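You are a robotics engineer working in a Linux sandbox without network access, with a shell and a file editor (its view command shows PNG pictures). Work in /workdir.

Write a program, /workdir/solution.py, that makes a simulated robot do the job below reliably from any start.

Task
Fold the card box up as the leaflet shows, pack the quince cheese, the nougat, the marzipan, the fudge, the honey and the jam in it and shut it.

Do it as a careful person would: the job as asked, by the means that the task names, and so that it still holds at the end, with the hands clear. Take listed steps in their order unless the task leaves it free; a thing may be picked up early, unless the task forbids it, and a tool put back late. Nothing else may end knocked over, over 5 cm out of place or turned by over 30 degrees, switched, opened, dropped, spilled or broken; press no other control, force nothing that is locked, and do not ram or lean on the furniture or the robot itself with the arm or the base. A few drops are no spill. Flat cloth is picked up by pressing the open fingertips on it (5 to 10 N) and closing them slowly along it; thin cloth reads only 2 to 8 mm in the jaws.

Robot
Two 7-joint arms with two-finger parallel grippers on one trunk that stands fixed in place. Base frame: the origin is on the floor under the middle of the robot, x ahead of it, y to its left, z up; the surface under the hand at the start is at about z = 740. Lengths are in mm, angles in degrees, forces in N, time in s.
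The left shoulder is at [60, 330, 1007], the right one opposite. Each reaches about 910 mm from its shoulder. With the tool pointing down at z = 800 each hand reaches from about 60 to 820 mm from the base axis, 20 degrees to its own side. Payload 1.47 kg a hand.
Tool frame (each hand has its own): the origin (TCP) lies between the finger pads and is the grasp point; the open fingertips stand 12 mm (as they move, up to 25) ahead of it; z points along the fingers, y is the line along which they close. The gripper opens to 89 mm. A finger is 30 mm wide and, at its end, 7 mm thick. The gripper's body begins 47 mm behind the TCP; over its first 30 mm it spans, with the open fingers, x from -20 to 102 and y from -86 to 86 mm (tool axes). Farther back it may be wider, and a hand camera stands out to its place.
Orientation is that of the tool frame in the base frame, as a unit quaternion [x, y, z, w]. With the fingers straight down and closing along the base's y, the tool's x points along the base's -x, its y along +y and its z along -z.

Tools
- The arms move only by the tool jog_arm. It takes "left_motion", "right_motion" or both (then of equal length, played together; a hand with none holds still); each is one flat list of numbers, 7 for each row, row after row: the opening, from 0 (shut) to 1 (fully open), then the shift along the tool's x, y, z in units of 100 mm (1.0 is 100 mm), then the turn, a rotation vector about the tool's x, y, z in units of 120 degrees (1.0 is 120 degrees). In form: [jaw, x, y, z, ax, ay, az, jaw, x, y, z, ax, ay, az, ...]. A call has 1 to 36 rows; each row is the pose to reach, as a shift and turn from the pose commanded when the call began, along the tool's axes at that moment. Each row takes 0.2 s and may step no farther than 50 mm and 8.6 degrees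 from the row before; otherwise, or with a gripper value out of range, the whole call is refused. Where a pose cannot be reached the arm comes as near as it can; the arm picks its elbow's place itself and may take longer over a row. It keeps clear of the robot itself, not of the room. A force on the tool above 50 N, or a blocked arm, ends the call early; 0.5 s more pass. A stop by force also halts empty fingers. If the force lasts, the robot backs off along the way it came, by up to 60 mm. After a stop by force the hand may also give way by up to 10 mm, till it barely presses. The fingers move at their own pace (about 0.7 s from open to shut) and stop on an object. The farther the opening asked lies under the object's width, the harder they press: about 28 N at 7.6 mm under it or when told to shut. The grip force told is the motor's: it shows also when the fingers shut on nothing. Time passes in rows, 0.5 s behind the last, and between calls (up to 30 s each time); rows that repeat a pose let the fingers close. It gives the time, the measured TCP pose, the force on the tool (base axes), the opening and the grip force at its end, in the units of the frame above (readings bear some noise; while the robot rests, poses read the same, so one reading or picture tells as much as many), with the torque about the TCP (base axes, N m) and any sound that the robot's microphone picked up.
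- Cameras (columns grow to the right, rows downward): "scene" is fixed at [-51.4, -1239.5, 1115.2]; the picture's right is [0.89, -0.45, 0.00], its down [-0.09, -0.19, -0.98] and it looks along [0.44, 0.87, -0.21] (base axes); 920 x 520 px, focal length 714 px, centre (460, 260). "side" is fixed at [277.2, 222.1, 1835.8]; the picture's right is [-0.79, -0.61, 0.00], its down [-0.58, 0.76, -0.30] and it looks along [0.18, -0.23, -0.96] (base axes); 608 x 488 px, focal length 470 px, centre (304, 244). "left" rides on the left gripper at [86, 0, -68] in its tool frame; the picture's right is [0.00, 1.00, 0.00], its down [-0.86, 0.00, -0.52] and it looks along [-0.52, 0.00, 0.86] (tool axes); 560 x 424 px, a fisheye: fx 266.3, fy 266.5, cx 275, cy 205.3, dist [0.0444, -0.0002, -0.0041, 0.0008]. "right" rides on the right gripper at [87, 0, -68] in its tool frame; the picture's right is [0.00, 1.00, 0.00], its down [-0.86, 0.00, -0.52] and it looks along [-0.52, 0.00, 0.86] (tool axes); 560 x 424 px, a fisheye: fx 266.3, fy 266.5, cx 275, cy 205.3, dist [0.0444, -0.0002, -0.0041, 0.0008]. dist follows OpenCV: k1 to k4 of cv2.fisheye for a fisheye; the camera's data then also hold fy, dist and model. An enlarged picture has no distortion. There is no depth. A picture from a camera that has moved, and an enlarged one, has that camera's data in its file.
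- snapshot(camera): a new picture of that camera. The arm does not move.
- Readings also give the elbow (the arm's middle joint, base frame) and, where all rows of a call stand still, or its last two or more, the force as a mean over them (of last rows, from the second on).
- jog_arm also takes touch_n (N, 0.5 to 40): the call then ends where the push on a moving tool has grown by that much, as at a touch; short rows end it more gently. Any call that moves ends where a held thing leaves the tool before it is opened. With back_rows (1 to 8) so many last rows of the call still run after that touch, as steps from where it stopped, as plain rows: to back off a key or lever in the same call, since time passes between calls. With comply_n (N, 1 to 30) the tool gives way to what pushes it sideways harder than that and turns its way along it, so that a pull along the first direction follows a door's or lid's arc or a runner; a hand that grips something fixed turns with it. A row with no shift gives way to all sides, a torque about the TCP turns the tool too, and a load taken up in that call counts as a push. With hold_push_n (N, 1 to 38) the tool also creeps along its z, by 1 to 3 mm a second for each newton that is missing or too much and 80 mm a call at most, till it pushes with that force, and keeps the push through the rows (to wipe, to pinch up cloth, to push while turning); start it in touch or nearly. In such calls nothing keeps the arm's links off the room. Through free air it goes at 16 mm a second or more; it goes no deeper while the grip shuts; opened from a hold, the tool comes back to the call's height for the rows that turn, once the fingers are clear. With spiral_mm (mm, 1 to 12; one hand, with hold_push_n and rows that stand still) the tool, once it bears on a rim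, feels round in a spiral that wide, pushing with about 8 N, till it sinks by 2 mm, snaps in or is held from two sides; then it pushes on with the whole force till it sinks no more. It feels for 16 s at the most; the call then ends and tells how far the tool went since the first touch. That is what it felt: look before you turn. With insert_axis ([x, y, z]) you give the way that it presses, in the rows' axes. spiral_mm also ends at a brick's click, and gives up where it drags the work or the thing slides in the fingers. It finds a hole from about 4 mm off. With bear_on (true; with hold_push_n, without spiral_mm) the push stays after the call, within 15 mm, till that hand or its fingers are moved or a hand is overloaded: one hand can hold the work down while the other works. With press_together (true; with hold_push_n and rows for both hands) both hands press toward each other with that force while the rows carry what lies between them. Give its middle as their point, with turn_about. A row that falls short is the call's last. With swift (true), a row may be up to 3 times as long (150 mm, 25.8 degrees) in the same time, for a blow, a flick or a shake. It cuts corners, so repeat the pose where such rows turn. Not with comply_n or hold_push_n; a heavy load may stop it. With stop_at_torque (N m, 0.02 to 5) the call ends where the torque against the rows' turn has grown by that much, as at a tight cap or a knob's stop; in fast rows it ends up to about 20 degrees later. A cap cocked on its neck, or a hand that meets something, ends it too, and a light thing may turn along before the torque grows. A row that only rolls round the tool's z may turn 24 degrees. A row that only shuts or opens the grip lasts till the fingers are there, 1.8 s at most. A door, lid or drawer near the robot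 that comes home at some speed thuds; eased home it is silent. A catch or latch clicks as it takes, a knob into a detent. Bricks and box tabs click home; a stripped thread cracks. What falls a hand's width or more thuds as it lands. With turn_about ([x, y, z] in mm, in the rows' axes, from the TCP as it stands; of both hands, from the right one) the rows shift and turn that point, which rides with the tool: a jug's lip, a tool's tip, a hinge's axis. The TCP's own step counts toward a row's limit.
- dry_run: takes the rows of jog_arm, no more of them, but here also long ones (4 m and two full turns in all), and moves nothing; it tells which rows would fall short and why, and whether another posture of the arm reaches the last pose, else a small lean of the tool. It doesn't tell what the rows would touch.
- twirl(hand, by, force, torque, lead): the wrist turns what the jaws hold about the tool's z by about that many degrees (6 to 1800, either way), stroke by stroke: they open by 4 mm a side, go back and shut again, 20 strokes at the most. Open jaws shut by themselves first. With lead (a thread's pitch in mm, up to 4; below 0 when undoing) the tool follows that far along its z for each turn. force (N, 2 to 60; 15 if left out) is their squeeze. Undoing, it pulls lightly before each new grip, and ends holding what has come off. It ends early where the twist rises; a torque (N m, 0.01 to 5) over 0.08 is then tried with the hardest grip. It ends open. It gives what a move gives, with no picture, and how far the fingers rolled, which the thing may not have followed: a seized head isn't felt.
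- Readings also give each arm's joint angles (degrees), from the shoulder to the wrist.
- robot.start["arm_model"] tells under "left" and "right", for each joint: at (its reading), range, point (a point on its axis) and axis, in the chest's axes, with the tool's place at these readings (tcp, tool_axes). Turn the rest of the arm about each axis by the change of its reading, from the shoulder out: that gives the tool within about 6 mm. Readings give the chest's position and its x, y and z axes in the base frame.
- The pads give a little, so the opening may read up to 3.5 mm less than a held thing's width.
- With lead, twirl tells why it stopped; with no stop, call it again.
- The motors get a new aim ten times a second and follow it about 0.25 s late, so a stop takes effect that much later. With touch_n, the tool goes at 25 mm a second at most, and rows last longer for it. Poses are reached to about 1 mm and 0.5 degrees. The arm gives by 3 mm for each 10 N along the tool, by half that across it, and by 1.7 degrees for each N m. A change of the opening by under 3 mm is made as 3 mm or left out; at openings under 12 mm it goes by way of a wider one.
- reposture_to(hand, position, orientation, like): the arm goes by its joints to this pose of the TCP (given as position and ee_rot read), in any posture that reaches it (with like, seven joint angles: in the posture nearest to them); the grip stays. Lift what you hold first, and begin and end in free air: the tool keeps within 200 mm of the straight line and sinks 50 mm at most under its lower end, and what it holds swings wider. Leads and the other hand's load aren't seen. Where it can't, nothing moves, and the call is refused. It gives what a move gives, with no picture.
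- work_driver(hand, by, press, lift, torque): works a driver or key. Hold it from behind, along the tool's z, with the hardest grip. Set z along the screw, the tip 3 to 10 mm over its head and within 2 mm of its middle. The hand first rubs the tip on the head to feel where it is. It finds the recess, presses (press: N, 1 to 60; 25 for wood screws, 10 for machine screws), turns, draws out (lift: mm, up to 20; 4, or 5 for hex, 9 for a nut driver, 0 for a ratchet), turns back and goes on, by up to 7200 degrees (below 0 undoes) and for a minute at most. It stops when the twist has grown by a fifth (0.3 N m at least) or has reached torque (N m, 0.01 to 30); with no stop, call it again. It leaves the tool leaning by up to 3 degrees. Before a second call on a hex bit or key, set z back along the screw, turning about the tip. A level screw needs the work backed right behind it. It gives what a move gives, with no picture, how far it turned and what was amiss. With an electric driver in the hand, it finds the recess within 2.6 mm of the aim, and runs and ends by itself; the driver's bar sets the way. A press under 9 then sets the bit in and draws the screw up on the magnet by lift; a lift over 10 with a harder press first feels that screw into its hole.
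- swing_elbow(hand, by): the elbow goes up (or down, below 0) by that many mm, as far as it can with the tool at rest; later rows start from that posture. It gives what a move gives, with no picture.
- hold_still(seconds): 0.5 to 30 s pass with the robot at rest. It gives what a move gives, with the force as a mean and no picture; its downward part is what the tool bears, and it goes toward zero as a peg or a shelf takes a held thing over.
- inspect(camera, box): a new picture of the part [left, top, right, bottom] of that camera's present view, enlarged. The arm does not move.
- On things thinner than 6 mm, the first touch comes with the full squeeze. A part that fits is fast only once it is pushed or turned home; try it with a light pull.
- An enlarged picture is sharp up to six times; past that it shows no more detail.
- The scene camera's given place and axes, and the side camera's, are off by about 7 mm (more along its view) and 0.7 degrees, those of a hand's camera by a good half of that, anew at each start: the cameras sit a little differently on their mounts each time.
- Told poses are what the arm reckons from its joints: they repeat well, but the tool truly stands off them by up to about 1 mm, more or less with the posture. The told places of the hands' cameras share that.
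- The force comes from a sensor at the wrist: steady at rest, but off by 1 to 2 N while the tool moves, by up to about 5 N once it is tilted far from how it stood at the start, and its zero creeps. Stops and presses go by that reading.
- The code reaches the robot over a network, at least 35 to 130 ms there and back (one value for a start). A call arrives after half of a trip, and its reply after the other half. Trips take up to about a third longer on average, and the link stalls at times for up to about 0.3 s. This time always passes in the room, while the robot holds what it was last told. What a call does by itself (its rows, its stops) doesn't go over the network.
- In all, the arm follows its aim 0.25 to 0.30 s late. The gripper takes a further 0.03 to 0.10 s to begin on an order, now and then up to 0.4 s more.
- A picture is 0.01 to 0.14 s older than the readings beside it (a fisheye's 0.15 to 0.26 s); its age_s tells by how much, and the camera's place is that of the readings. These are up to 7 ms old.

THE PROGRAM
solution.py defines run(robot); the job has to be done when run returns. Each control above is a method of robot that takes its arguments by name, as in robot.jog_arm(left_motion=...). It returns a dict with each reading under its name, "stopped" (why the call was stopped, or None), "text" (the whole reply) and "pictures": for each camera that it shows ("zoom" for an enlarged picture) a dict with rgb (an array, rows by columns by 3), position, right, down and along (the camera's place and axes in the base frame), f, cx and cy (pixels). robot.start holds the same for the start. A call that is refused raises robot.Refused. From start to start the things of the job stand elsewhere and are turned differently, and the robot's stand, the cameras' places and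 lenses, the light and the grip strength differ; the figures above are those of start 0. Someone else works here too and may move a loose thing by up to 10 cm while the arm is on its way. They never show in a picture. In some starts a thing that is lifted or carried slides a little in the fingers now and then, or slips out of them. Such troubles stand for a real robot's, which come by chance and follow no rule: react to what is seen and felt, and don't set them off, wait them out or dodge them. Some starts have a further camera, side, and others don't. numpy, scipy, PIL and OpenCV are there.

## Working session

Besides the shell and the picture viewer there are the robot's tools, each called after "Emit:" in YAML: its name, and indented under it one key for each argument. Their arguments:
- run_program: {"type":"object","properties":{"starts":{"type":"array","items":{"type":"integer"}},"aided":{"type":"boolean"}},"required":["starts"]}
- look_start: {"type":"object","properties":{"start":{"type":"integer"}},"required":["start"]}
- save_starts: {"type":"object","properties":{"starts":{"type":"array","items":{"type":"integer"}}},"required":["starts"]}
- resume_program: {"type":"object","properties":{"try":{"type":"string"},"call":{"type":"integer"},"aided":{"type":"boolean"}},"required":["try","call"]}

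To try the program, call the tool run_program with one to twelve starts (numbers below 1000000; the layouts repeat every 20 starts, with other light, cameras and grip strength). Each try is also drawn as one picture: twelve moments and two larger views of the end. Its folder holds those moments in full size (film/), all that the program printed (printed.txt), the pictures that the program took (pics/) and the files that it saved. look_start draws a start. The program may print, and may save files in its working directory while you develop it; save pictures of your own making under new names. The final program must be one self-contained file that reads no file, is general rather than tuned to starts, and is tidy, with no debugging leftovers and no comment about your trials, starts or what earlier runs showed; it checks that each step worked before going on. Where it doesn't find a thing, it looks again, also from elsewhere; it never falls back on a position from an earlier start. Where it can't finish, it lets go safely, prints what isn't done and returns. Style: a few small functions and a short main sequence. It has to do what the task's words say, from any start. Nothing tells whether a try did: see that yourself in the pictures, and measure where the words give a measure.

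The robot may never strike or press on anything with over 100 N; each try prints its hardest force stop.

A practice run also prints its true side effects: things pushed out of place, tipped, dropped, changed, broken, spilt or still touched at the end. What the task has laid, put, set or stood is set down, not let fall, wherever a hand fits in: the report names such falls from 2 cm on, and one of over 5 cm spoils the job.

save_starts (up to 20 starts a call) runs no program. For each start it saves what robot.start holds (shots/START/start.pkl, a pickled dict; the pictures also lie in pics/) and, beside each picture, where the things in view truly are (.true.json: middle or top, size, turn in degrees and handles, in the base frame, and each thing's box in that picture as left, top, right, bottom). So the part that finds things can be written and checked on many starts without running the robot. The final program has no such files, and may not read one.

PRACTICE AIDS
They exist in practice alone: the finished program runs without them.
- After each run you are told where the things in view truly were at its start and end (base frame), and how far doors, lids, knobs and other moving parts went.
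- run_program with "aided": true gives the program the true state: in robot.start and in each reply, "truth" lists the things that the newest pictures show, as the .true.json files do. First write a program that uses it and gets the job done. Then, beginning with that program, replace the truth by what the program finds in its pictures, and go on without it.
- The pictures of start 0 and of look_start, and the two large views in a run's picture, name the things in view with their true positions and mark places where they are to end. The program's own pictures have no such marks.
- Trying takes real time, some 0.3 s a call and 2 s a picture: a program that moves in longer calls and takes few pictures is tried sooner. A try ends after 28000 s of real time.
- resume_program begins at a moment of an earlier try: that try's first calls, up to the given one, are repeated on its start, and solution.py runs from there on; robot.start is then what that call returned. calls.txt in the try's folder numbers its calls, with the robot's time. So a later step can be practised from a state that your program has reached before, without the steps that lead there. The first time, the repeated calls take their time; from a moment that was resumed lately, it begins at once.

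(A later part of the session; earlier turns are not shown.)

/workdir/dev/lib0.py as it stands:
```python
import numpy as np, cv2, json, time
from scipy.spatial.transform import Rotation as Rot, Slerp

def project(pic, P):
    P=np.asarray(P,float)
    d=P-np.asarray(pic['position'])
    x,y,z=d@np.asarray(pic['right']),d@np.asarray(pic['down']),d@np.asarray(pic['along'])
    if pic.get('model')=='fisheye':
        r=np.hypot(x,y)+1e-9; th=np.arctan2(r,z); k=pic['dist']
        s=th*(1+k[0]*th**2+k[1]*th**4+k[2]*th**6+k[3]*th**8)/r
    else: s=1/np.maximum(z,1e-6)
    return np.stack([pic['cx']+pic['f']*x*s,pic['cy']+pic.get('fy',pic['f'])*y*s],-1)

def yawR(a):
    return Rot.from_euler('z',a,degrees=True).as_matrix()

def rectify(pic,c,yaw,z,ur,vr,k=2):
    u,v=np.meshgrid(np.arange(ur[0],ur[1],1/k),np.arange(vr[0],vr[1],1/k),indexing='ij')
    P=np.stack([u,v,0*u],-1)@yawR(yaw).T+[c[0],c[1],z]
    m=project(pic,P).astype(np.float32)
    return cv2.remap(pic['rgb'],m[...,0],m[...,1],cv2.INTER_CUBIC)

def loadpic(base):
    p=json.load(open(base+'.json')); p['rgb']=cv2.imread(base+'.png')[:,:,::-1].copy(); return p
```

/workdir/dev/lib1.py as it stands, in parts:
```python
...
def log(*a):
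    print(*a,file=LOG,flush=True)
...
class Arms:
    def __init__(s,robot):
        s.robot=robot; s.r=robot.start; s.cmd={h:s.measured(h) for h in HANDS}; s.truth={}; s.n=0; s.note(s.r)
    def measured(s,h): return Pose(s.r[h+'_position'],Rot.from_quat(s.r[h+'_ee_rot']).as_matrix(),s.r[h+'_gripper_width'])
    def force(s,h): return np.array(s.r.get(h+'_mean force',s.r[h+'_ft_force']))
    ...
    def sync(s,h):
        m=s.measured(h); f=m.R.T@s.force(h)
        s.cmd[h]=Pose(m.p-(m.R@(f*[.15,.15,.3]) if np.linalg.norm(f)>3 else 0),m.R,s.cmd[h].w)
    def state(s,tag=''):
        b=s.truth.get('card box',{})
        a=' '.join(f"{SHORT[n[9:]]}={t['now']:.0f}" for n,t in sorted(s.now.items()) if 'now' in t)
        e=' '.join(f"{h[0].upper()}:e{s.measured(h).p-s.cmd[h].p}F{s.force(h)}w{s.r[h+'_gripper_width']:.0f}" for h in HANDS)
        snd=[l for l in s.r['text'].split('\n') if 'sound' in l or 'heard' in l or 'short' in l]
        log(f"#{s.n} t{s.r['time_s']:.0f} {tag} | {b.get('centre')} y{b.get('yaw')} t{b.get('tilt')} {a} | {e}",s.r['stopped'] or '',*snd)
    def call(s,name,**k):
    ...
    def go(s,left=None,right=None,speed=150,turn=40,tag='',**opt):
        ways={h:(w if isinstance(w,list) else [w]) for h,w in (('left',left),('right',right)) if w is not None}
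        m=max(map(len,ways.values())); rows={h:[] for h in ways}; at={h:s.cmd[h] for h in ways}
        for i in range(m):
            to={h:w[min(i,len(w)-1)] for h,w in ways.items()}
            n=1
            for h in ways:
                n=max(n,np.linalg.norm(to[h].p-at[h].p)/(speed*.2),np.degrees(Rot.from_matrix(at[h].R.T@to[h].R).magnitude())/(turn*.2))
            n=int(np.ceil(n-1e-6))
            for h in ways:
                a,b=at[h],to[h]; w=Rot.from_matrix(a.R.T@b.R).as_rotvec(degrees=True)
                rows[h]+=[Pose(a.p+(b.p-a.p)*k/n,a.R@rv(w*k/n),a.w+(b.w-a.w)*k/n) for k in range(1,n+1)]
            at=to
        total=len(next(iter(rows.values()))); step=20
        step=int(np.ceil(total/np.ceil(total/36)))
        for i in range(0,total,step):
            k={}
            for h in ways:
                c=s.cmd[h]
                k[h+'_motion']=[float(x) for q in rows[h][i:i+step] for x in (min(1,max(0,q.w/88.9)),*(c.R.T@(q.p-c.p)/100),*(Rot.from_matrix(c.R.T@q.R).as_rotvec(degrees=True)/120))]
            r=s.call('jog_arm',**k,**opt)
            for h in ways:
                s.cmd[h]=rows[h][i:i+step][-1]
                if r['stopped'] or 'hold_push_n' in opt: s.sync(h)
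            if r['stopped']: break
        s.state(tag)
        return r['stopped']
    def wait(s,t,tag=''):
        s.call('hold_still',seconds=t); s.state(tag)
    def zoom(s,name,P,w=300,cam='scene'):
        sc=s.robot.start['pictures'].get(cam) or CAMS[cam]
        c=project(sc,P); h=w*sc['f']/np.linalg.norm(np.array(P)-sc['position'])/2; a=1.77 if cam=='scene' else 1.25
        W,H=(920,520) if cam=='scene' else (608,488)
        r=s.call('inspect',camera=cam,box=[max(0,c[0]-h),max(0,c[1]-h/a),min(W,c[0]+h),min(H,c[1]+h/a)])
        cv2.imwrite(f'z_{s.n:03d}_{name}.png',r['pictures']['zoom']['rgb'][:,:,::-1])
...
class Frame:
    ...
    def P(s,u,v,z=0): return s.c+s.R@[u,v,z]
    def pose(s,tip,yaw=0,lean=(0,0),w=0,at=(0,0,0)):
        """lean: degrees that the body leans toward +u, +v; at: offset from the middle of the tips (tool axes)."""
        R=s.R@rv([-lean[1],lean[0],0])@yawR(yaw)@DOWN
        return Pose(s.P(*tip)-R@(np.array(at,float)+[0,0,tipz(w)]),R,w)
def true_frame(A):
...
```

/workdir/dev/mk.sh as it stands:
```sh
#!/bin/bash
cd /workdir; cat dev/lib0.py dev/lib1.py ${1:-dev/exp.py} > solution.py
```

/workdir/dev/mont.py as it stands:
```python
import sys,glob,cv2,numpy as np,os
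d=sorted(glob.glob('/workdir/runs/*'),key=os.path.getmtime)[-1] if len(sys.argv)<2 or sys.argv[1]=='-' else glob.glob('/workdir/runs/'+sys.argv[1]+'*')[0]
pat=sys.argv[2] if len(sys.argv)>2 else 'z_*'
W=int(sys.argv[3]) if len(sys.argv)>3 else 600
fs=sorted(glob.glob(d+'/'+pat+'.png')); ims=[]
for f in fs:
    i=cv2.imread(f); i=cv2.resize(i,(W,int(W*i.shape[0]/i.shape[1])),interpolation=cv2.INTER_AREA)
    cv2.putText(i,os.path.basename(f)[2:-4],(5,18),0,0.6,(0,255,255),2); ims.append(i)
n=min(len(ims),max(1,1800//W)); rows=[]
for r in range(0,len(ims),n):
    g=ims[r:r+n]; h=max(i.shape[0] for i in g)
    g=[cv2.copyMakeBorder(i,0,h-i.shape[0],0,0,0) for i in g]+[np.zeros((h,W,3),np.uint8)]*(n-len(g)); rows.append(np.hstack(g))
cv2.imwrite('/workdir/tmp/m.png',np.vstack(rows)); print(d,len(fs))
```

Emit:
run_program:
  starts: [10]
  aided: true

```text
start 10: the program ran to its end; ended at 68 s after 30 calls; force stops 0; side effects: sweets box is still touched; picture: runs/004_start10/film.png
truly, at the start (base frame, mm): card box middle [588.0, 40.0, 741.0], turned -1.0 degrees; quince cheese middle [803.0, 413.0, 750.0], turned 116.0 degrees; card box inside top [588.0, 41.0, 743.0], turned -1.0 degrees; nougat middle [600.0, 450.0, 749.0], turned -59.0 degrees; marzipan middle [413.0, 550.0, 749.0], turned 13.0 degrees; fudge middle [434.0, -211.0, 750.0], turned -40.0 degrees; honey middle [472.0, -385.0, 751.0], turned -117.0 degrees; jam middle [553.0, -275.0, 751.0], turned 88.0 degrees; card box left front ear middle [453.0, -75.0, 741.0], turned to -0.0 degrees (shut 90.0, open 0.0); card box left lid wing middle [472.0, 275.0, 741.0], turned to 0.0 degrees (shut 90.0, open 0.0); card box wall top middle [585.0, -107.0, 741.0], turned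 to -0.0 degrees (shut 90.0, open 0.0); card box inner wall middle [584.0, -135.0, 741.0], turned to -0.0 degrees (shut 90.0, open 0.0); card box front wall middle [585.0, -78.0, 741.0], turned to -0.0 degrees (shut 90.0, open 0.0); card box left side middle [456.0, 43.0, 741.0], turned to 0.0 degrees (shut 90.0, open 0.0); card box lid flap middle [597.0, 376.0, 741.0], turned to 0.0 degrees (shut 90.0, open 0.0); card box lid middle [594.0, 269.0, 741.0], turned to 0.0 degrees (shut 90.0, open 0.0)
truly, at the end (base frame, mm): card box middle [592.0, 39.0, 741.0], turned -1.0 degrees; quince cheese middle [803.0, 413.0, 750.0], turned 116.0 degrees; card box inside top [592.0, 41.0, 743.0], turned -1.0 degrees; nougat middle [600.0, 450.0, 749.0], turned -59.0 degrees; marzipan middle [413.0, 550.0, 749.0], turned 13.0 degrees; fudge middle [434.0, -211.0, 750.0], turned -40.0 degrees; honey middle [472.0, -385.0, 751.0], turned -117.0 degrees; jam middle [553.0, -275.0, 751.0], turned 88.0 degrees; card box back wall middle [594.0, 157.0, 741.0], turned to -0.0 degrees (shut 90.0, open 0.0); card box left side middle [460.0, 41.0, 742.0], turned to 0.0 degrees (shut 90.0, open 0.0); card box left front ear middle [459.0, -76.0, 742.0], turned to 0.0 degrees (shut 90.0, open 0.0); card box left back ear middle [462.0, 158.0, 742.0], turned to 0.0 degrees (shut 90.0, open 0.0); card box right back ear middle [726.0, 154.0, 742.0], turned to 0.0 degrees (shut 90.0, open 0.0); card box lid middle [595.0, 269.0, 741.0], turned to 0.0 degrees (shut 90.0, open 0.0); card box right side middle [724.0, 38.0, 742.0], turned to 0.0 degrees (shut 90.0, open 0.0); card box left lid wing middle [473.0, 274.0, 742.0], turned to 0.0 degrees (shut 90.0, open 0.0)
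truly, parts that move: card box left front ear turns from 90 (shut) to 0 (open) degrees: -0 at the start, -0 to -0 on the way, 0 at the end; card box left lid wing turns from 90 (shut) to 0 (open) degrees: 0 at the start, 0 to 0 on the way, 0 at the end; card box wall top turns from 90 (shut) to 0 (open) degrees: -0 at the start, -0 to -0 on the way, -0 at the end; card box inner wall turns from 90 (shut) to 0 (open) degrees: -0 at the start, -0 to -0 on the way, -0 at the end; card box front wall turns from 90 (shut) to 0 (open) degrees: -0 at the start, -0 to -0 on the way, 0 at the end; card box left side turns from 90 (shut) to 0 (open) degrees: 0 at the start, 0 to 0 on the way, 0 at the end; card box lid flap turns from 90 (shut) to 0 (open) degrees: 0 at the start, 0 to 0 on the way, 0 at the end; card box lid turns from 90 (shut) to 0 (open) degrees: 0 at the start, 0 to 0 on the way, 0 at the end
```

```bash
cd /workdir; cat $(dev/last)/log.txt; python3 dev/mont.py
```

```text
#1 t3  | [588.0, 40.0, 741.0] y-1.0 t0 bw=-0 Lbe=0 Lfe=-0 Lw=0 Ls=0 lid=0 Rbe=0 Rs=0 | L:e[-0.4 -0.4 -0.6]F[ 0.1 -0.1 -0.3]w0 R:e[-0.4  0.3  0.6]F[-0.2  0.   0.2]w0 
#2 t4  | [588.0, 40.0, 741.0] y-1.0 t0 bw=-0 Lbe=0 Lfe=-0 Lw=0 Ls=0 lid=0 Rbe=0 Rs=0 | L:e[-0.6 -0.6 -0.5]F[0.2 0.  0.2]w0 R:e[ 0.6 -0.2  0.5]F[ 0.2 -0.1  0.2]w0 
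#3 t6 touchL | [589.0, 39.0, 741.0] y-1.0 t0 bw=0 Lbe=0 Lfe=0 Lw=0 Ls=0 lid=-0 Rbe=0 Rs=0 | L:e[0. 0. 0.]F[-0.1  0.1  0.9]w0 R:e[ 0.4 -0.3  0.8]F[-0.1 -0.1  0.4]w0 stopped in row 5 (left hand): the force on the tool changed by as much as was asked; the commanded pose now lies on the row's line, as far along as the tool got
[ 0.  -0.2  5. ]
#4 t8 touchR | [589.0, 39.0, 741.0] y-1.0 t0 bw=0 Lbe=0 Lfe=0 Lw=0 Ls=0 lid=-0 Rbe=0 Rs=0 | L:e[0.  0.1 0. ]F[ 0.  -0.1  0.7]w0 R:e[0. 0. 0.]F[-0.3 -0.1  0.5]w0 stopped in row 5 (right hand): the force on the tool changed by as much as was asked; the commanded pose now lies on the row's line, as far along as the tool got
[0.6 0.4 0.1]
#5 t9  | [589.0, 39.0, 741.0] y-1.0 t0 bw=-0 Lbe=0 Lfe=0 Lw=0 Ls=0 lid=-0 Rbe=0 Rs=0 | L:e[0.  0.1 0. ]F[ 0.  -0.2  0.5]w0 R:e[0. 0. 0.]F[-0.1 -0.1  0.5]w0 
#6 t9 press | [589.0, 39.0, 741.0] y-1.0 t0 bw=0 Lbe=0 Lfe=0 Lw=0 Ls=0 lid=-0 Rbe=0 Rs=0 | L:e[ 0.2 -0.3  3.3]F[-2.   1.1  6.3]w0 R:e[-0.1  0.   0. ]F[-0.1 -0.1  0.3]w0 
#7 t10 up | [589.0, 39.0, 741.0] y-1.0 t0 bw=0 Lbe=0 Lfe=0 Lw=0 Ls=0 lid=-0 Rbe=0 Rs=0 | L:e[ 0.3 -0.3  3.3]F[-1.9  1.   6. ]w0 R:e[-0.4 -1.   0. ]F[-0.6  0.   0.3]w0 
#8 t12 edge | [592.0, 40.0, 741.0] y-1.0 t0 bw=0 fw=0 Lbe=0 Lfe=0 Ls=0 lid=-0 Rbe=0 Rs=0 | L:e[1.6 0.1 3.9]F[0.3 0.4 1.2]w0 R:e[0. 0. 0.]F[-0.1  0.  -0.1]w0 stopped in row 8 (right hand): the force on the tool changed by as much as was asked; the commanded pose now lies on the row's line, as far along as the tool got
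[-153.6   -0.9    1.2]
#10 t13 arc0 | [592.0, 40.0, 741.0] y-1.0 t0 bw=0 Lbe=0 Lfe=0 Lw=0 Ls=0 lid=-0 Rbe=0 Rs=0 | L:e[1.5 0.1 3.8]F[0.5 0.5 1.1]w0 R:e[0.3 0.4 0.1]F[-0.3 -0.2 -0.1]w0 
#11 t14 arc10 | [592.0, 40.0, 741.0] y-1.0 t0 bw=0 Lbe=0 Lfe=0 Lw=0 Ls=0 lid=0 Rbe=0 Rs=0 | L:e[1.5 0.1 3.8]F[0.5 0.7 1. ]w0 R:e[-0.4  0.1 -0. ]F[-0.1  0.  -0.1]w0 
#12 t15 arc20 | [592.0, 40.0, 741.0] y-1.0 t0 bw=-0 Lbe=0 Lfe=0 Lw=0 Ls=0 lid=0 Rbe=0 Rs=0 | L:e[1.5 0.  3.8]F[0.4 0.6 1.1]w0 R:e[-0.2  0.3 -0. ]F[-0.2  0.2  0. ]w0 
#13 t16 arc35 | [592.0, 40.0, 741.0] y-1.0 t0 bw=-0 fw=0 Lbe=0 Lfe=0 Ls=0 lid=0 Rbe=0 Rs=0 | L:e[1.5 0.  3.8]F[0.3 0.5 1.1]w0 R:e[-0.4  0.3 -0.1]F[-0.3  0.1  0.2]w0 
#14 t17 arc50 | [592.0, 40.0, 741.0] y-1.0 t0 bw=-0 fw=0 Lbe=0 Lfe=0 Ls=0 lid=0 Rbe=0 Rs=0 | L:e[1.5 0.  3.8]F[0.3 0.5 1.1]w0 R:e[ 0.  -0.1  0.9]F[-0.4 -0.2  0.1]w0 
#16 t19 push-125 | [592.0, 40.0, 741.0] y-1.0 t0 bw=-0 fw=0 Lbe=0 Lfe=0 Ls=0 lid=0 Rbe=0 Rs=0 | L:e[1.5 0.  3.8]F[0.3 0.4 1.1]w0 R:e[-0.   0.   0.6]F[0.  0.  0.3]w0 
#17 t20 back | [592.0, 40.0, 741.0] y-1.0 t0 bw=-0 Lbe=0 Lfe=0 Lw=0 Ls=0 lid=0 Rbe=0 Rs=0 | L:e[1.5 0.  3.9]F[0.4 0.4 1. ]w0 R:e[-0.5  0.4 -0.1]F[-0.1 -0.3  0.1]w0 
#18 t22 push-108 | [592.0, 40.0, 741.0] y-1.0 t0 bw=-0 fw=0 Lbe=0 Lfe=0 Ls=0 lid=0 Rbe=0 Rs=0 | L:e[1.4 0.  3.8]F[0.  0.3 1.2]w0 R:e[0.1 0.2 0.2]F[-0.6  0.   0.1]w0 
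#19 t23 back | [592.0, 40.0, 741.0] y-1.0 t0 bw=0 Lbe=0 Lfe=0 Lw=0 Ls=0 lid=-0 Rbe=0 Rs=0 | L:e[1.4 0.  3.8]F[0.3 0.2 0.9]w0 R:e[ 0.1 -0.1  0.4]F[-0.1 -0.1  0.2]w0 
#20 t26 push-100 | [592.0, 40.0, 741.0] y-1.0 t0 bw=0 fw=0 Lbe=0 Lfe=0 Ls=0 lid=-0 Rbe=0 Rs=0 | L:e[1.4 0.  3.8]F[-0.1  0.4  1.3]w0 R:e[-0.5 -0.1  0.4]F[0.  0.1 0.3]w0 
#21 t27 back | [592.0, 40.0, 741.0] y-1.0 t0 bw=0 Lbe=0 Lfe=0 Lw=0 Ls=0 lid=-0 Rbe=0 Rs=0 | L:e[1.4 0.  3.8]F[0.2 0.3 1.1]w0 R:e[-0.2  0.7  0.5]F[-0.3 -0.1  0.3]w0 
#22 t30 push-90 | [592.0, 39.0, 741.0] y-1.0 t0 bw=0 fw=0 Lbe=0 Lfe=0 Ls=0 lid=-0 Rbe=0 Rs=0 | L:e[1.4 0.  3.8]F[0.  0.1 1.2]w0 R:e[-0.4  0.6  0.2]F[-0.4 -0.1  0.1]w0 
#23 t31 back | [592.0, 39.0, 741.0] y-1.0 t0 bw=0 Lbe=0 Lfe=0 Lw=0 Ls=0 lid=-0 Rbe=0 Rs=0 | L:e[1.4 0.  3.8]F[0.4 0.  0.9]w0 R:e[-0.   0.2  0.1]F[-0.1 -0.2  0.3]w0 
#24 t34 push-80 | [592.0, 39.0, 741.0] y-1.0 t0 bw=0 fw=0 Lbe=0 Lfe=0 Ls=0 lid=-0 Rbe=0 wt=-0 | L:e[1.4 0.  3.8]F[-0.2  0.1  1.2]w0 R:e[ 0.1 -0.   0.8]F[-0.5  0.1  0.2]w0 
#25 t36 back | [592.0, 39.0, 741.0] y-1.0 t0 bw=0 Lbe=0 Lfe=0 Lw=0 Ls=0 lid=-0 Rbe=0 Rs=0 | L:e[1.4 0.  3.8]F[0.3 0.1 0.7]w0 R:e[-0.5  0.2 -0.1]F[-0.1  0.1  0.1]w0 
#26 t40 push-70 | [592.0, 39.0, 741.0] y-1.0 t0 bw=0 fw=0 Lbe=0 Lfe=0 Ls=0 lid=0 Rbe=0 wt=-0 | L:e[1.4 0.  3.8]F[-0.2  0.3  1.2]w0 R:e[0.1 0.5 0.6]F[ 0.  -0.1  0. ]w0 
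#27 t42 back | [592.0, 39.0, 741.0] y-1.0 t0 bw=0 Lbe=0 Lfe=0 Lw=0 Ls=0 lid=-0 Rbe=0 Rs=0 | L:e[1.4 0.  3.8]F[0.1 0.3 1.1]w0 R:e[-0.2  0.3 -0. ]F[-0.6  0.1  0.3]w0 
#29 t47  | [592.0, 39.0, 741.0] y-1.0 t0 bw=-0 Lbe=0 Lfe=0 Lw=0 Ls=0 lid=0 Rbe=0 Rs=0 | L:e[1.4 0.  3.8]F[0.2 0.3 1.1]w0 R:e[0.1 0.4 0.5]F[-0.1  0.2  0.1]w0 
#30 t68  | [592.0, 39.0, 741.0] y-1.0 t0 bw=-0 Lbe=0 Lfe=0 Lw=0 Ls=0 lid=0 Rbe=0 Rs=0 | L:e[1.4 0.  3.8]F[0.2 0.2 1.1]w0 R:e[0.1 0.3 0.5]F[-0.1  0.2  0.1]w0 
/workdir/runs/004_start10 3
```

View /workdir/tmp/m.png

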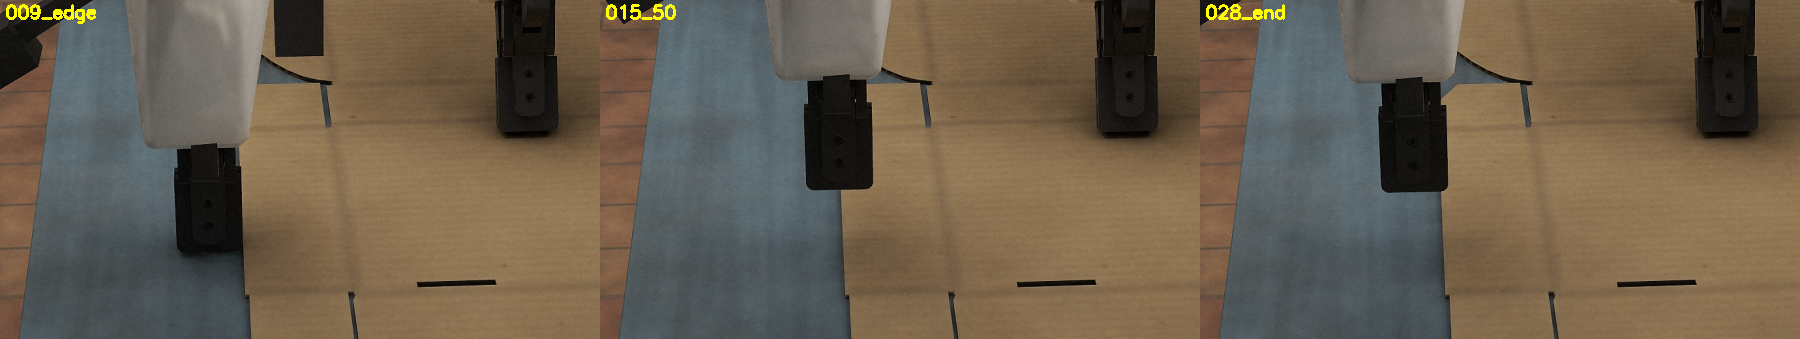

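```bash
cd /workdir; python3 - <<'EOF'
s=open('dev/lib1.py').read()
s=s.replace("""for n,t in sorted(s.now.items()) if 'now' in t)""","""for n,t in sorted(s.now.items()) if 'now' in t and abs(t['now'])>.5)""")
s=s.replace("""s.r['stopped'] or '',*snd)""","""(s.r['stopped'] or '')[:60],*[x[:150] for x in snd])""")
s=s.replace("""f"{h[0].upper()}:e{s.measured(h).p-s.cmd[h].p}F{s.force(h)}w{s.r[h+'_gripper_width']:.0f}" for h in HANDS)""","""f"{h[0].upper()}:"+(f"e{fm(s.measured(h).p-s.cmd[h].p)}" if np.linalg.norm(s.measured(h).p-s.cmd[h].p)>1.3 else '')+(f"F{fm(s.force(h))}" if np.linalg.norm(s.force(h))>.9 else '')+f"w{s.r[h+'_gripper_width']:.0f}" for h in HANDS)""")
s=s.replace("""{b.get('centre')} y{b.get('yaw')} t{b.get('tilt')} {a}""","""{fm(b.get('centre',[0]),0)}y{b.get('yaw',0):.0f}{' TILT%d'%b['tilt'] if b.get('tilt') else ''} {a}""")
s=s.replace("SHORT={","def fm(v,d=1): return '('+','.join(f'{x:.{d}f}' for x in v)+')'\nSHORT={")
s=s.replace("""            if r['stopped']: break""","""            if r['stopped']:
                for h in HANDS:
                    if h not in ways and h not in s.bearing and np.linalg.norm(s.measured(h).p-s.cmd[h].p)>1.5: s.sync(h)
                break""")
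s=s.replace("s.truth={};","s.truth={}; s.bearing=set();")
s=s.replace("""        total=len(""","""        s.bearing-=set(ways)
        if opt.get('bear_on'): s.bearing|=set(ways)
        total=len(""")
open('dev/lib1.py','w').write(s)
EOF
cat > dev/exp.py <<'EOF'
def run(robot):
    A=Arms(robot); B=true_frame(A)
    L=lambda z: B.pose((0,72,z),0,(0,25))
    Rp=lambda u,z: B.pose((u-7,-30,z),-90,(0,0))
    A.go(L(60),Rp(-165,120)); A.go(L(8),Rp(-165,8))
    A.go(right=Rp(-165,-5),touch_n=3,speed=20,tag='touchR'); dz=(A.measured('right').p-Rp(-165,0).p); log(dz)
    A.go(left=[L(5)]*6,hold_push_n=22,bear_on=True,tag='hold')
    A.go(right=Rp(-163,dz[2]+.6),tag='up')
    for u in (-159,-157,-155,-153):
        A.go(right=Rp(u,dz[2]+.6),speed=20,tag=f'edge{u}')
    A.zoom('edge',B.P(-120,0,20),300)
    for a in (5,10,20,35,50):
        r=46.5
        A.go(right=Rp(-106.5-r*np.cos(np.radians(a)),.6+r*np.sin(np.radians(a))*0.9),speed=30,tag=f'arc{a}')
    A.zoom('50',B.P(-120,0,20),300)
    for u in (-125,-108,-100,-90,-80,-70):
        A.go(right=Rp(u,30),speed=30,tag=f'push{u}')
        A.go(right=Rp(-150,30),speed=60,tag=f'back')
    A.zoom('end',B.P(-120,0,20),300)
    A.wait(5); A.wait(20)
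EOF
dev/mk.sh
```

```text
(no output)
```

Emit:
run_program:
  starts: [10]
  aided: true

```text
start 10: the program ran to its end; ended at 67 s after 31 calls; force stops 0; side effects: sweets box is still touched; picture: runs/005_start10/film.png
truly, at the start (base frame, mm): card box middle [588.0, 40.0, 741.0], turned -1.0 degrees; quince cheese middle [803.0, 413.0, 750.0], turned 116.0 degrees; card box inside top [588.0, 41.0, 743.0], turned -1.0 degrees; nougat middle [600.0, 450.0, 749.0], turned -59.0 degrees; marzipan middle [413.0, 550.0, 749.0], turned 13.0 degrees; fudge middle [434.0, -211.0, 750.0], turned -40.0 degrees; honey middle [472.0, -385.0, 751.0], turned -117.0 degrees; jam middle [553.0, -275.0, 751.0], turned 88.0 degrees; card box left front ear middle [453.0, -75.0, 741.0], turned to -0.0 degrees (shut 90.0, open 0.0); card box left lid wing middle [472.0, 275.0, 741.0], turned to 0.0 degrees (shut 90.0, open 0.0); card box wall top middle [585.0, -107.0, 741.0], turned to -0.0 degrees (shut 90.0, open 0.0); card box inner wall middle [584.0, -135.0, 741.0], turned to -0.0 degrees (shut 90.0, open 0.0); card box front wall middle [585.0, -78.0, 741.0], turned to -0.0 degrees (shut 90.0, open 0.0); card box left side middle [456.0, 43.0, 741.0], turned to 0.0 degrees (shut 90.0, open 0.0); card box lid flap middle [597.0, 376.0, 741.0], turned to 0.0 degrees (shut 90.0, open 0.0); card box lid middle [594.0, 269.0, 741.0], turned to 0.0 degrees (shut 90.0, open 0.0)
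truly, at the end (base frame, mm): card box middle [593.0, 33.0, 741.0], turned -2.0 degrees; quince cheese middle [803.0, 413.0, 750.0], turned 116.0 degrees; card box inside top [593.0, 34.0, 743.0], turned -2.0 degrees; nougat middle [600.0, 450.0, 749.0], turned -59.0 degrees; marzipan middle [413.0, 550.0, 749.0], turned 13.0 degrees; fudge middle [434.0, -211.0, 750.0], turned -40.0 degrees; honey middle [472.0, -385.0, 751.0], turned -117.0 degrees; jam middle [553.0, -275.0, 751.0], turned 88.0 degrees; card box back wall middle [596.0, 150.0, 742.0], turned to 0.0 degrees (shut 90.0, open 0.0); card box left side middle [461.0, 36.0, 742.0], turned to 0.0 degrees (shut 90.0, open 0.0); card box left front ear middle [458.0, -81.0, 742.0], turned to -0.0 degrees (shut 90.0, open 0.0); card box left back ear middle [464.0, 153.0, 742.0], turned to 0.0 degrees (shut 90.0, open 0.0); card box right back ear middle [728.0, 146.0, 742.0], turned to 0.0 degrees (shut 90.0, open 0.0); card box lid middle [599.0, 262.0, 742.0], turned to -0.0 degrees (shut 90.0, open 0.0); card box right side middle [725.0, 29.0, 742.0], turned to 0.0 degrees (shut 90.0, open 0.0); card box left lid wing middle [477.0, 269.0, 742.0], turned to 0.0 degrees (shut 90.0, open 0.0)
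truly, parts that move: card box left front ear turns from 90 (shut) to 0 (open) degrees: -0 at the start, -0 to -0 on the way, -0 at the end; card box left lid wing turns from 90 (shut) to 0 (open) degrees: 0 at the start, 0 to 0 on the way, 0 at the end; card box wall top turns from 90 (shut) to 0 (open) degrees: -0 at the start, -0 to -0 on the way, 0 at the end; card box inner wall turns from 90 (shut) to 0 (open) degrees: -0 at the start, -0 to -0 on the way, -0 at the end; card box front wall turns from 90 (shut) to 0 (open) degrees: -0 at the start, -0 to -0 on the way, -0 at the end; card box left side turns from 90 (shut) to 0 (open) degrees: 0 at the start, 0 to 0 on the way, 0 at the end; card box lid flap turns from 90 (shut) to 0 (open) degrees: 0 at the start, 0 to 0 on the way, 0 at the end; card box lid turns from 90 (shut) to 0 (open) degrees: 0 at the start, 0 to 0 on the way, -0 at the end
```

```bash
cd /workdir; cat $(dev/last)/log.txt; python3 dev/mont.py
```

```text
#1 t3  | (588,40,741)y-1  | L:w0 R:w0 
#2 t4  | (588,40,741)y-1  | L:w0 R:w0 
#3 t6 touchR | (588,40,741)y-1  | L:w0 R:w0 stopped in row 4 (right hand): the force on the tool changed
[ 0.2 -0.2  0.2]
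#4 t8 hold | (591,36,741)y-1  | L:e(-0.7,2.2,5.5)F(-4.7,6.3,18.7)w0 R:w0 
#5 t8 up | (591,36,741)y-1  | L:e(-0.6,2.1,5.5)F(-5.3,7.0,21.4)w0 R:w0 
#6 t9 edge-159 | (591,36,741)y-1  | L:e(-0.5,2.0,5.5)F(-5.1,6.7,21.2)w0 R:w0 
#7 t10 edge-157 | (591,36,741)y-1  | L:e(-0.5,2.0,5.5)F(-4.8,6.5,21.2)w0 R:w0 
#8 t11 edge-155 | (591,36,741)y-1  | L:e(-0.4,1.9,5.5)F(-4.7,6.3,21.1)w0 R:w0 
#9 t12 edge-153 | (591,36,741)y-1  | L:e(-0.4,1.8,5.5)F(-4.7,6.4,21.3)w0 R:w0 
#11 t12 arc5 | (591,36,741)y-1  | L:e(-0.3,1.7,5.5)F(-4.2,6.0,20.7)w0 R:w0 
#12 t13 arc10 | (591,36,741)y-1  | L:e(-0.2,1.6,5.4)F(-4.2,6.0,20.7)w0 R:w0 
#13 t14 arc20 | (591,36,741)y-1  | L:e(-0.2,1.5,5.4)F(-4.0,5.7,20.6)w0 R:w0 
#14 t15 arc35 | (592,35,741)y-1  | L:e(-0.1,1.4,5.4)F(-3.7,5.5,20.4)w0 R:w0 
#15 t16 arc50 | (592,35,741)y-1  | L:e(-0.1,1.4,5.4)F(-3.5,5.4,20.4)w0 R:w0 
#17 t17 push-125 | (592,35,741)y-1  | L:e(0.0,1.3,5.4)F(-3.5,5.2,20.4)w0 R:w0 
#18 t19 back | (592,35,741)y-1  | L:e(0.1,1.2,5.4)F(-3.2,5.4,20.5)w0 R:w0 
#19 t21 push-108 | (592,35,741)y-1  | L:e(0.1,1.0,5.2)F(-2.7,5.6,21.6)w0 R:w0 
#20 t22 back | (592,35,741)y-1  | L:e(0.2,0.9,5.2)F(-2.5,5.5,21.6)w0 R:w0 
#21 t24 push-100 | (592,35,741)y-1  | L:e(0.3,0.7,5.2)F(-2.2,5.0,21.4)w0 R:w0 
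#22 t26 back | (592,35,741)y-1  | L:e(0.3,0.6,5.2)F(-1.9,4.9,21.2)w0 R:w0 
#23 t28 push-90 | (592,34,741)y-1  | L:e(0.4,0.5,5.3)F(-1.7,4.5,21.2)w0 R:w0 
#24 t30 back | (592,34,741)y-1  | L:e(0.4,0.4,5.3)F(-1.7,4.4,21.1)w0 R:w0 
#25 t33 push-80 | (592,34,741)y-1  | L:e(0.5,0.2,5.3)F(-1.6,4.1,21.0)w0 R:w0 
#26 t35 back | (592,34,741)y-2  | L:e(0.6,0.1,5.3)F(-3.2,4.9,23.2)w0 R:w0 
#27 t38 push-70 | (592,34,741)y-2  | L:e(0.8,-0.2,5.5)F(-2.8,4.3,22.9)w0 R:w0 
#28 t40 back | (592,34,741)y-2  | L:e(0.8,-0.3,5.5)F(-2.5,4.3,22.8)w0 R:w0 
#30 t46  | (593,33,741)y-2  | L:e(1.0,-0.6,5.5)F(-2.2,3.9,22.6)w0 R:w0 
#31 t67  | (593,33,741)y-2  | L:e(1.3,-1.2,5.2)F(-1.4,2.9,22.1)w0 R:w0 
/workdir/runs/005_start10 3
```

View /workdir/tmp/m.png

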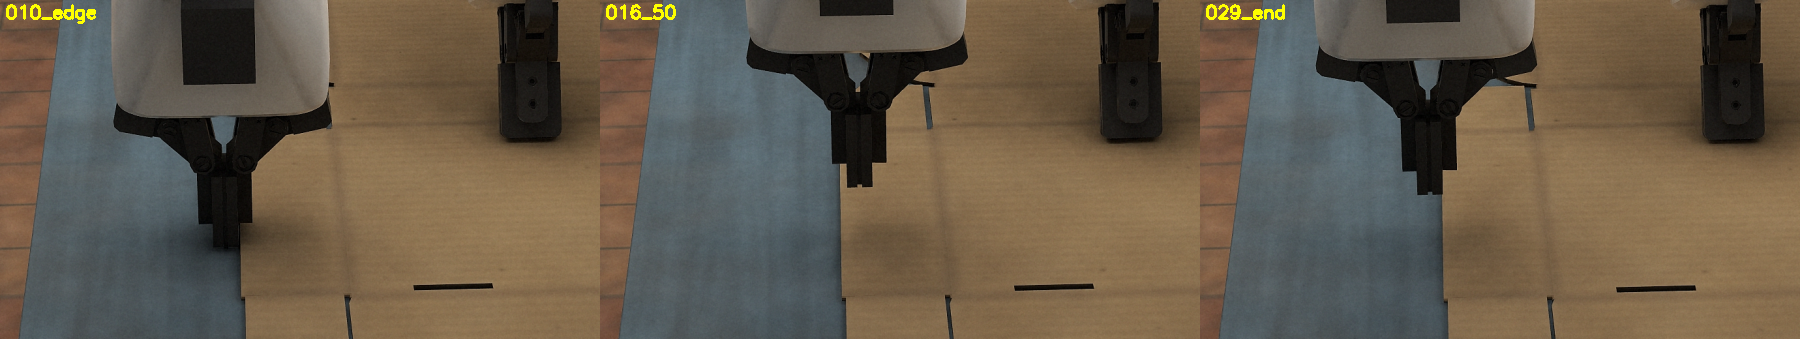

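```bash
cd /workdir; cat > dev/exp.py <<'EOF'
def run(robot):
    A=Arms(robot); B=true_frame(A)
    L=lambda z: B.pose((0,72,z),0,(0,20))
    Rp=lambda u,z: B.pose((u-6,-30,z),-90,(0,0))
    A.go(L(60),Rp(-165,120)); A.go(L(8),Rp(-165,8))
    A.go(right=Rp(-165,-5),touch_n=3,speed=20,tag='touchR'); dz=(A.measured('right').p-Rp(-165,0).p); log(dz)
    A.go(left=[L(-3)],speed=20,tag='hold')
    A.go(right=Rp(-163,dz[2]+.4),tag='up')
    for u in range(-158,-140,1):
        A.go(right=Rp(u,dz[2]+.4),speed=20,tag=f'edge{u}')
        if abs(A.force('right')[0])>7: break
    r=-106.5-u
    A.zoom('edge',B.P(-120,0,20),300)
    for a in (3,6,10,20,35,50):
        A.go(right=Rp(-106.5-r*np.cos(np.radians(a)),.6+r*np.sin(np.radians(a))*0.9),speed=30,tag=f'arc{a}')
    A.zoom('50',B.P(-120,0,20),300)
    if A.truth['card box left side']['now']<10: return
    for u in (-125,-108,-100,-90,-80,-70):
        A.go(right=Rp(u,30),speed=30,tag=f'push{u}')
        A.go(right=Rp(-150,30),speed=60,tag=f'back')
    A.zoom('end',B.P(-120,0,20),300)
    A.wait(5); A.wait(20)
EOF
dev/mk.sh
```

```text
(no output)
```

Emit:
run_program:
  starts: [10]
  aided: true

```text
start 10: the program ran to its end; ended at 28 s after 31 calls; force stops 0; side effects: sweets box is still touched; picture: runs/006_start10/film.png
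truly, at the start (base frame, mm): card box middle [588.0, 40.0, 741.0], turned -1.0 degrees; quince cheese middle [803.0, 413.0, 750.0], turned 116.0 degrees; card box inside top [588.0, 41.0, 743.0], turned -1.0 degrees; nougat middle [600.0, 450.0, 749.0], turned -59.0 degrees; marzipan middle [413.0, 550.0, 749.0], turned 13.0 degrees; fudge middle [434.0, -211.0, 750.0], turned -40.0 degrees; honey middle [472.0, -385.0, 751.0], turned -117.0 degrees; jam middle [553.0, -275.0, 751.0], turned 88.0 degrees; card box left front ear middle [453.0, -75.0, 741.0], turned to -0.0 degrees (shut 90.0, open 0.0); card box left lid wing middle [472.0, 275.0, 741.0], turned to 0.0 degrees (shut 90.0, open 0.0); card box wall top middle [585.0, -107.0, 741.0], turned to -0.0 degrees (shut 90.0, open 0.0); card box inner wall middle [584.0, -135.0, 741.0], turned to -0.0 degrees (shut 90.0, open 0.0); card box front wall middle [585.0, -78.0, 741.0], turned to -0.0 degrees (shut 90.0, open 0.0); card box left side middle [456.0, 43.0, 741.0], turned to 0.0 degrees (shut 90.0, open 0.0); card box lid flap middle [597.0, 376.0, 741.0], turned to 0.0 degrees (shut 90.0, open 0.0); card box lid middle [594.0, 269.0, 741.0], turned to 0.0 degrees (shut 90.0, open 0.0)
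truly, at the end (base frame, mm): card box middle [590.0, 39.0, 741.0], turned -1.0 degrees; quince cheese middle [803.0, 413.0, 750.0], turned 116.0 degrees; card box inside top [590.0, 41.0, 743.0], turned -1.0 degrees; nougat middle [600.0, 450.0, 749.0], turned -59.0 degrees; marzipan middle [413.0, 550.0, 749.0], turned 13.0 degrees; fudge middle [434.0, -211.0, 750.0], turned -40.0 degrees; honey middle [472.0, -385.0, 751.0], turned -117.0 degrees; jam middle [553.0, -275.0, 751.0], turned 88.0 degrees; card box back wall middle [593.0, 156.0, 741.0], turned to 0.0 degrees (shut 90.0, open 0.0); card box left side middle [457.0, 42.0, 741.0], turned to 0.0 degrees (shut 90.0, open 0.0); card box left front ear middle [455.0, -75.0, 742.0], turned to 0.0 degrees (shut 90.0, open 0.0); card box left back ear middle [461.0, 159.0, 742.0], turned to 0.0 degrees (shut 90.0, open 0.0); card box right back ear middle [725.0, 152.0, 742.0], turned to 0.0 degrees (shut 90.0, open 0.0); card box lid middle [595.0, 268.0, 741.0], turned to -0.0 degrees (shut 90.0, open 0.0); card box right side middle [722.0, 35.0, 742.0], turned to 0.0 degrees (shut 90.0, open 0.0); card box front wall middle [586.0, -78.0, 742.0], turned to -0.0 degrees (shut 90.0, open 0.0)
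truly, parts that move: card box left front ear turns from 90 (shut) to 0 (open) degrees: -0 at the start, -0 to -0 on the way, 0 at the end; card box left lid wing turns from 90 (shut) to 0 (open) degrees: 0 at the start, 0 to 0 on the way, 0 at the end; card box wall top turns from 90 (shut) to 0 (open) degrees: -0 at the start, -0 to -0 on the way, -0 at the end; card box inner wall turns from 90 (shut) to 0 (open) degrees: -0 at the start, -0 to -0 on the way, -0 at the end; card box front wall turns from 90 (shut) to 0 (open) degrees: -0 at the start, -0 to -0 on the way, -0 at the end; card box left side turns from 90 (shut) to 0 (open) degrees: 0 at the start, 0 to 0 on the way, 0 at the end; card box lid flap turns from 90 (shut) to 0 (open) degrees: 0 at the start, 0 to 0 on the way, 0 at the end; card box lid turns from 90 (shut) to 0 (open) degrees: 0 at the start, 0 to 0 on the way, -0 at the end
```

```bash
cd /workdir; cat $(dev/last)/log.txt; python3 dev/mont.py
```

```text
#1 t3  | (588,40,741)y-1  | L:w0 R:w0 
#2 t4  | (588,40,741)y-1  | L:w0 R:w0 
#3 t6 touchR | (588,40,741)y-1  | L:w0 R:w0 stopped in row 4 (right hand): the force on the tool changed
[0.1 0.4 0.5]
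#4 t7 hold | (589,39,741)y-1  | L:e(-0.1,-0.5,6.8)F(-2.9,2.3,11.2)w0 R:w0 
#5 t8 up | (589,39,741)y-1  | L:e(-0.1,-0.5,6.7)F(-3.2,2.2,11.2)w0 R:w0 
#6 t9 edge-158 | (589,39,741)y-1  | L:e(-0.1,-0.6,6.7)F(-2.9,2.3,11.1)w0 R:w0 
#7 t10 edge-157 | (589,39,741)y-1  | L:e(-0.0,-0.6,6.7)F(-2.8,2.0,11.1)w0 R:w0 
#8 t10 edge-156 | (589,39,741)y-1  | L:e(-0.0,-0.6,6.7)F(-2.6,2.0,10.8)w0 R:w0 
#9 t11 edge-155 | (589,39,741)y-1  | L:e(0.1,-0.7,6.8)F(-2.5,1.9,10.8)w0 R:F(-1.6,-0.4,2.4)w0 
#10 t12 edge-154 | (589,39,741)y-1  | L:e(0.1,-0.7,6.8)F(-2.6,1.9,10.9)w0 R:e(-0.5,-0.3,1.7)F(-2.6,-0.8,4.2)w0 
#11 t13 edge-153 | (589,39,741)y-1  | L:e(0.1,-0.7,6.8)F(-2.1,1.8,10.6)w0 R:e(-1.0,-0.1,1.8)F(-2.7,-0.9,4.5)w0 
#12 t14 edge-152 | (589,39,741)y-1  | L:e(0.2,-0.7,6.8)F(-2.2,1.9,10.7)w0 R:e(-0.6,0.6,2.0)F(-2.9,-0.4,4.7)w0 
#13 t15 edge-151 | (589,39,741)y-1  | L:e(0.2,-0.7,6.8)F(-2.0,1.8,10.6)w0 R:e(-0.7,0.6,2.1)F(-2.6,0.3,4.6)w0 
#14 t15 edge-150 | (589,39,741)y-1  | L:e(0.2,-0.7,6.8)F(-2.0,1.6,10.4)w0 R:e(-0.7,0.3,2.3)F(-2.5,0.3,4.5)w0 
#15 t16 edge-149 | (589,39,741)y-1  | L:e(0.2,-0.7,6.8)F(-1.9,1.6,10.6)w0 R:e(-1.5,0.3,2.1)F(-2.3,0.3,4.7)w0 
#16 t17 edge-148 | (589,39,741)y-1  | L:e(0.3,-0.8,6.8)F(-1.7,1.7,10.2)w0 R:e(-0.9,0.7,2.2)F(-3.6,0.0,6.2)w0 
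#17 t18 edge-147 | (589,39,741)y-1  | L:e(0.3,-0.8,6.8)F(-1.7,1.7,10.5)w0 R:e(-1.0,0.4,2.4)F(-2.9,0.3,4.6)w0 
#18 t19 edge-146 | (589,39,741)y-1  | L:e(0.3,-0.8,6.8)F(-1.7,1.6,10.3)w0 R:e(-0.7,0.4,2.2)F(-3.7,-0.1,6.3)w0 
#19 t19 edge-145 | (589,39,741)y-1  | L:e(0.4,-0.8,6.8)F(-1.7,1.6,10.6)w0 R:e(-0.1,0.3,2.3)F(-2.5,0.1,4.1)w0 
#20 t20 edge-144 | (589,39,741)y-1  | L:e(0.4,-0.8,6.8)F(-1.5,1.5,10.3)w0 R:e(-0.7,0.4,2.3)F(-3.4,-0.5,5.8)w0 
#21 t21 edge-143 | (589,39,741)y-1  | L:e(0.4,-0.8,6.8)F(-1.7,1.6,10.5)w0 R:e(-0.2,0.4,2.4)F(-2.4,0.2,3.9)w0 
#22 t22 edge-142 | (589,39,741)y-1  | L:e(0.4,-0.8,6.8)F(-1.4,1.2,10.2)w0 R:e(-0.7,0.4,2.4)F(-3.6,-0.5,5.7)w0 
#23 t23 edge-141 | (589,39,741)y-1  | L:e(0.4,-0.8,6.8)F(-1.5,1.4,10.3)w0 R:e(-0.9,0.5,2.2)F(-3.6,-0.4,5.7)w0 
#25 t23 arc3 | (589,39,741)y-1  | L:e(0.5,-0.8,6.6)F(-1.6,1.5,10.3)w0 R:F(-1.2,0.5,1.8)w0 
#26 t24 arc6 | (589,39,741)y-1  | L:e(0.5,-0.9,6.6)F(-1.5,1.4,10.5)w0 R:F(-0.5,-0.2,0.8)w0 
#27 t25 arc10 | (589,39,741)y-1  | L:e(0.5,-0.9,6.6)F(-1.6,1.4,10.4)w0 R:w0 
#28 t26 arc20 | (589,39,741)y-1  | L:e(0.5,-0.9,6.6)F(-1.4,1.3,10.4)w0 R:w0 
#29 t27 arc35 | (590,39,741)y-1  | L:e(0.5,-0.9,6.6)F(-1.4,1.3,10.4)w0 R:w0 
#30 t28 arc50 | (590,39,741)y-1  | L:e(0.6,-0.9,6.6)F(-1.4,1.3,10.4)w0 R:w0 
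/workdir/runs/006_start10 2
```

View /workdir/tmp/m.png

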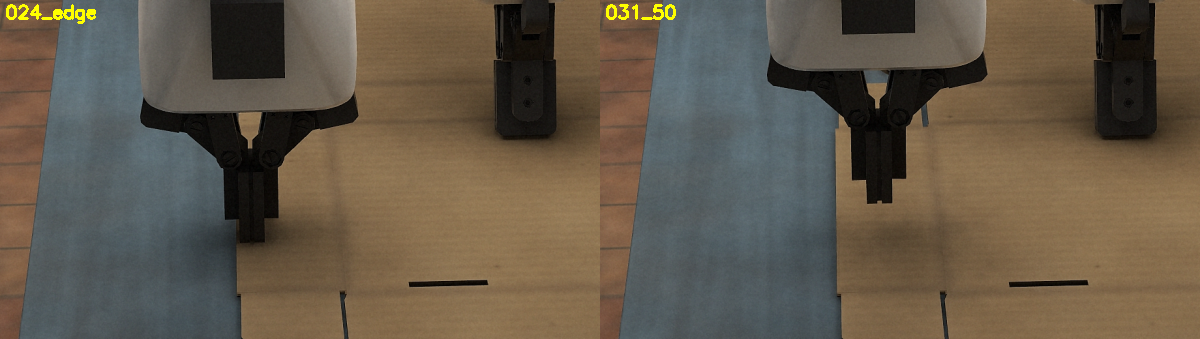

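```bash
cd /workdir; cat > dev/exp.py <<'EOF'
def run(robot):
    A=Arms(robot); B=true_frame(A)
    L=lambda z: B.pose((0,80,z),0,(0,20))
    W=60
    Rp=lambda u,z,le=-5: B.pose((u,-40,z),-90,(le,0),w=W,at=(0,-W/2,0))
    A.go(L(60),Rp(-165,120)); A.go(L(8),Rp(-165,8))
    log(B.R.T@Rp(0,0).R)
    A.go(right=Rp(-165,-5),touch_n=3,speed=20,tag='touchR'); dz=(A.measured('right').p-Rp(-165,0).p); log(dz)
    A.go(left=[L(-7)],speed=20,tag='hold')
    A.go(right=Rp(-163,dz[2]-.3),tag='up')
    for u in np.arange(-158,-145,1.5):
        A.go(right=Rp(u,dz[2]-.3),speed=20,tag=f'edge{u}')
        if abs(A.force('right')[0])>6: break
    r=-106.5-u
    A.zoom('edge',B.P(-120,0,20),300)
    for a in (3,6,10,20,35,50):
        A.go(right=Rp(-106.5-r*np.cos(np.radians(a)),dz[2]+r*np.sin(np.radians(a))*0.9),speed=30,tag=f'arc{a}')
    A.zoom('50',B.P(-120,0,20),300)
    if A.truth['card box left side']['now']<10: return
    for u in (-125,-108,-100,-90,-80,-70):
        A.go(right=Rp(u,30),speed=30,tag=f'push{u}')
        A.go(right=Rp(-140,30),speed=60,tag=f'back')
    A.zoom('end',B.P(-120,0,20),300)
    A.wait(5); A.wait(20)
EOF
dev/mk.sh
```

```text
(no output)
```

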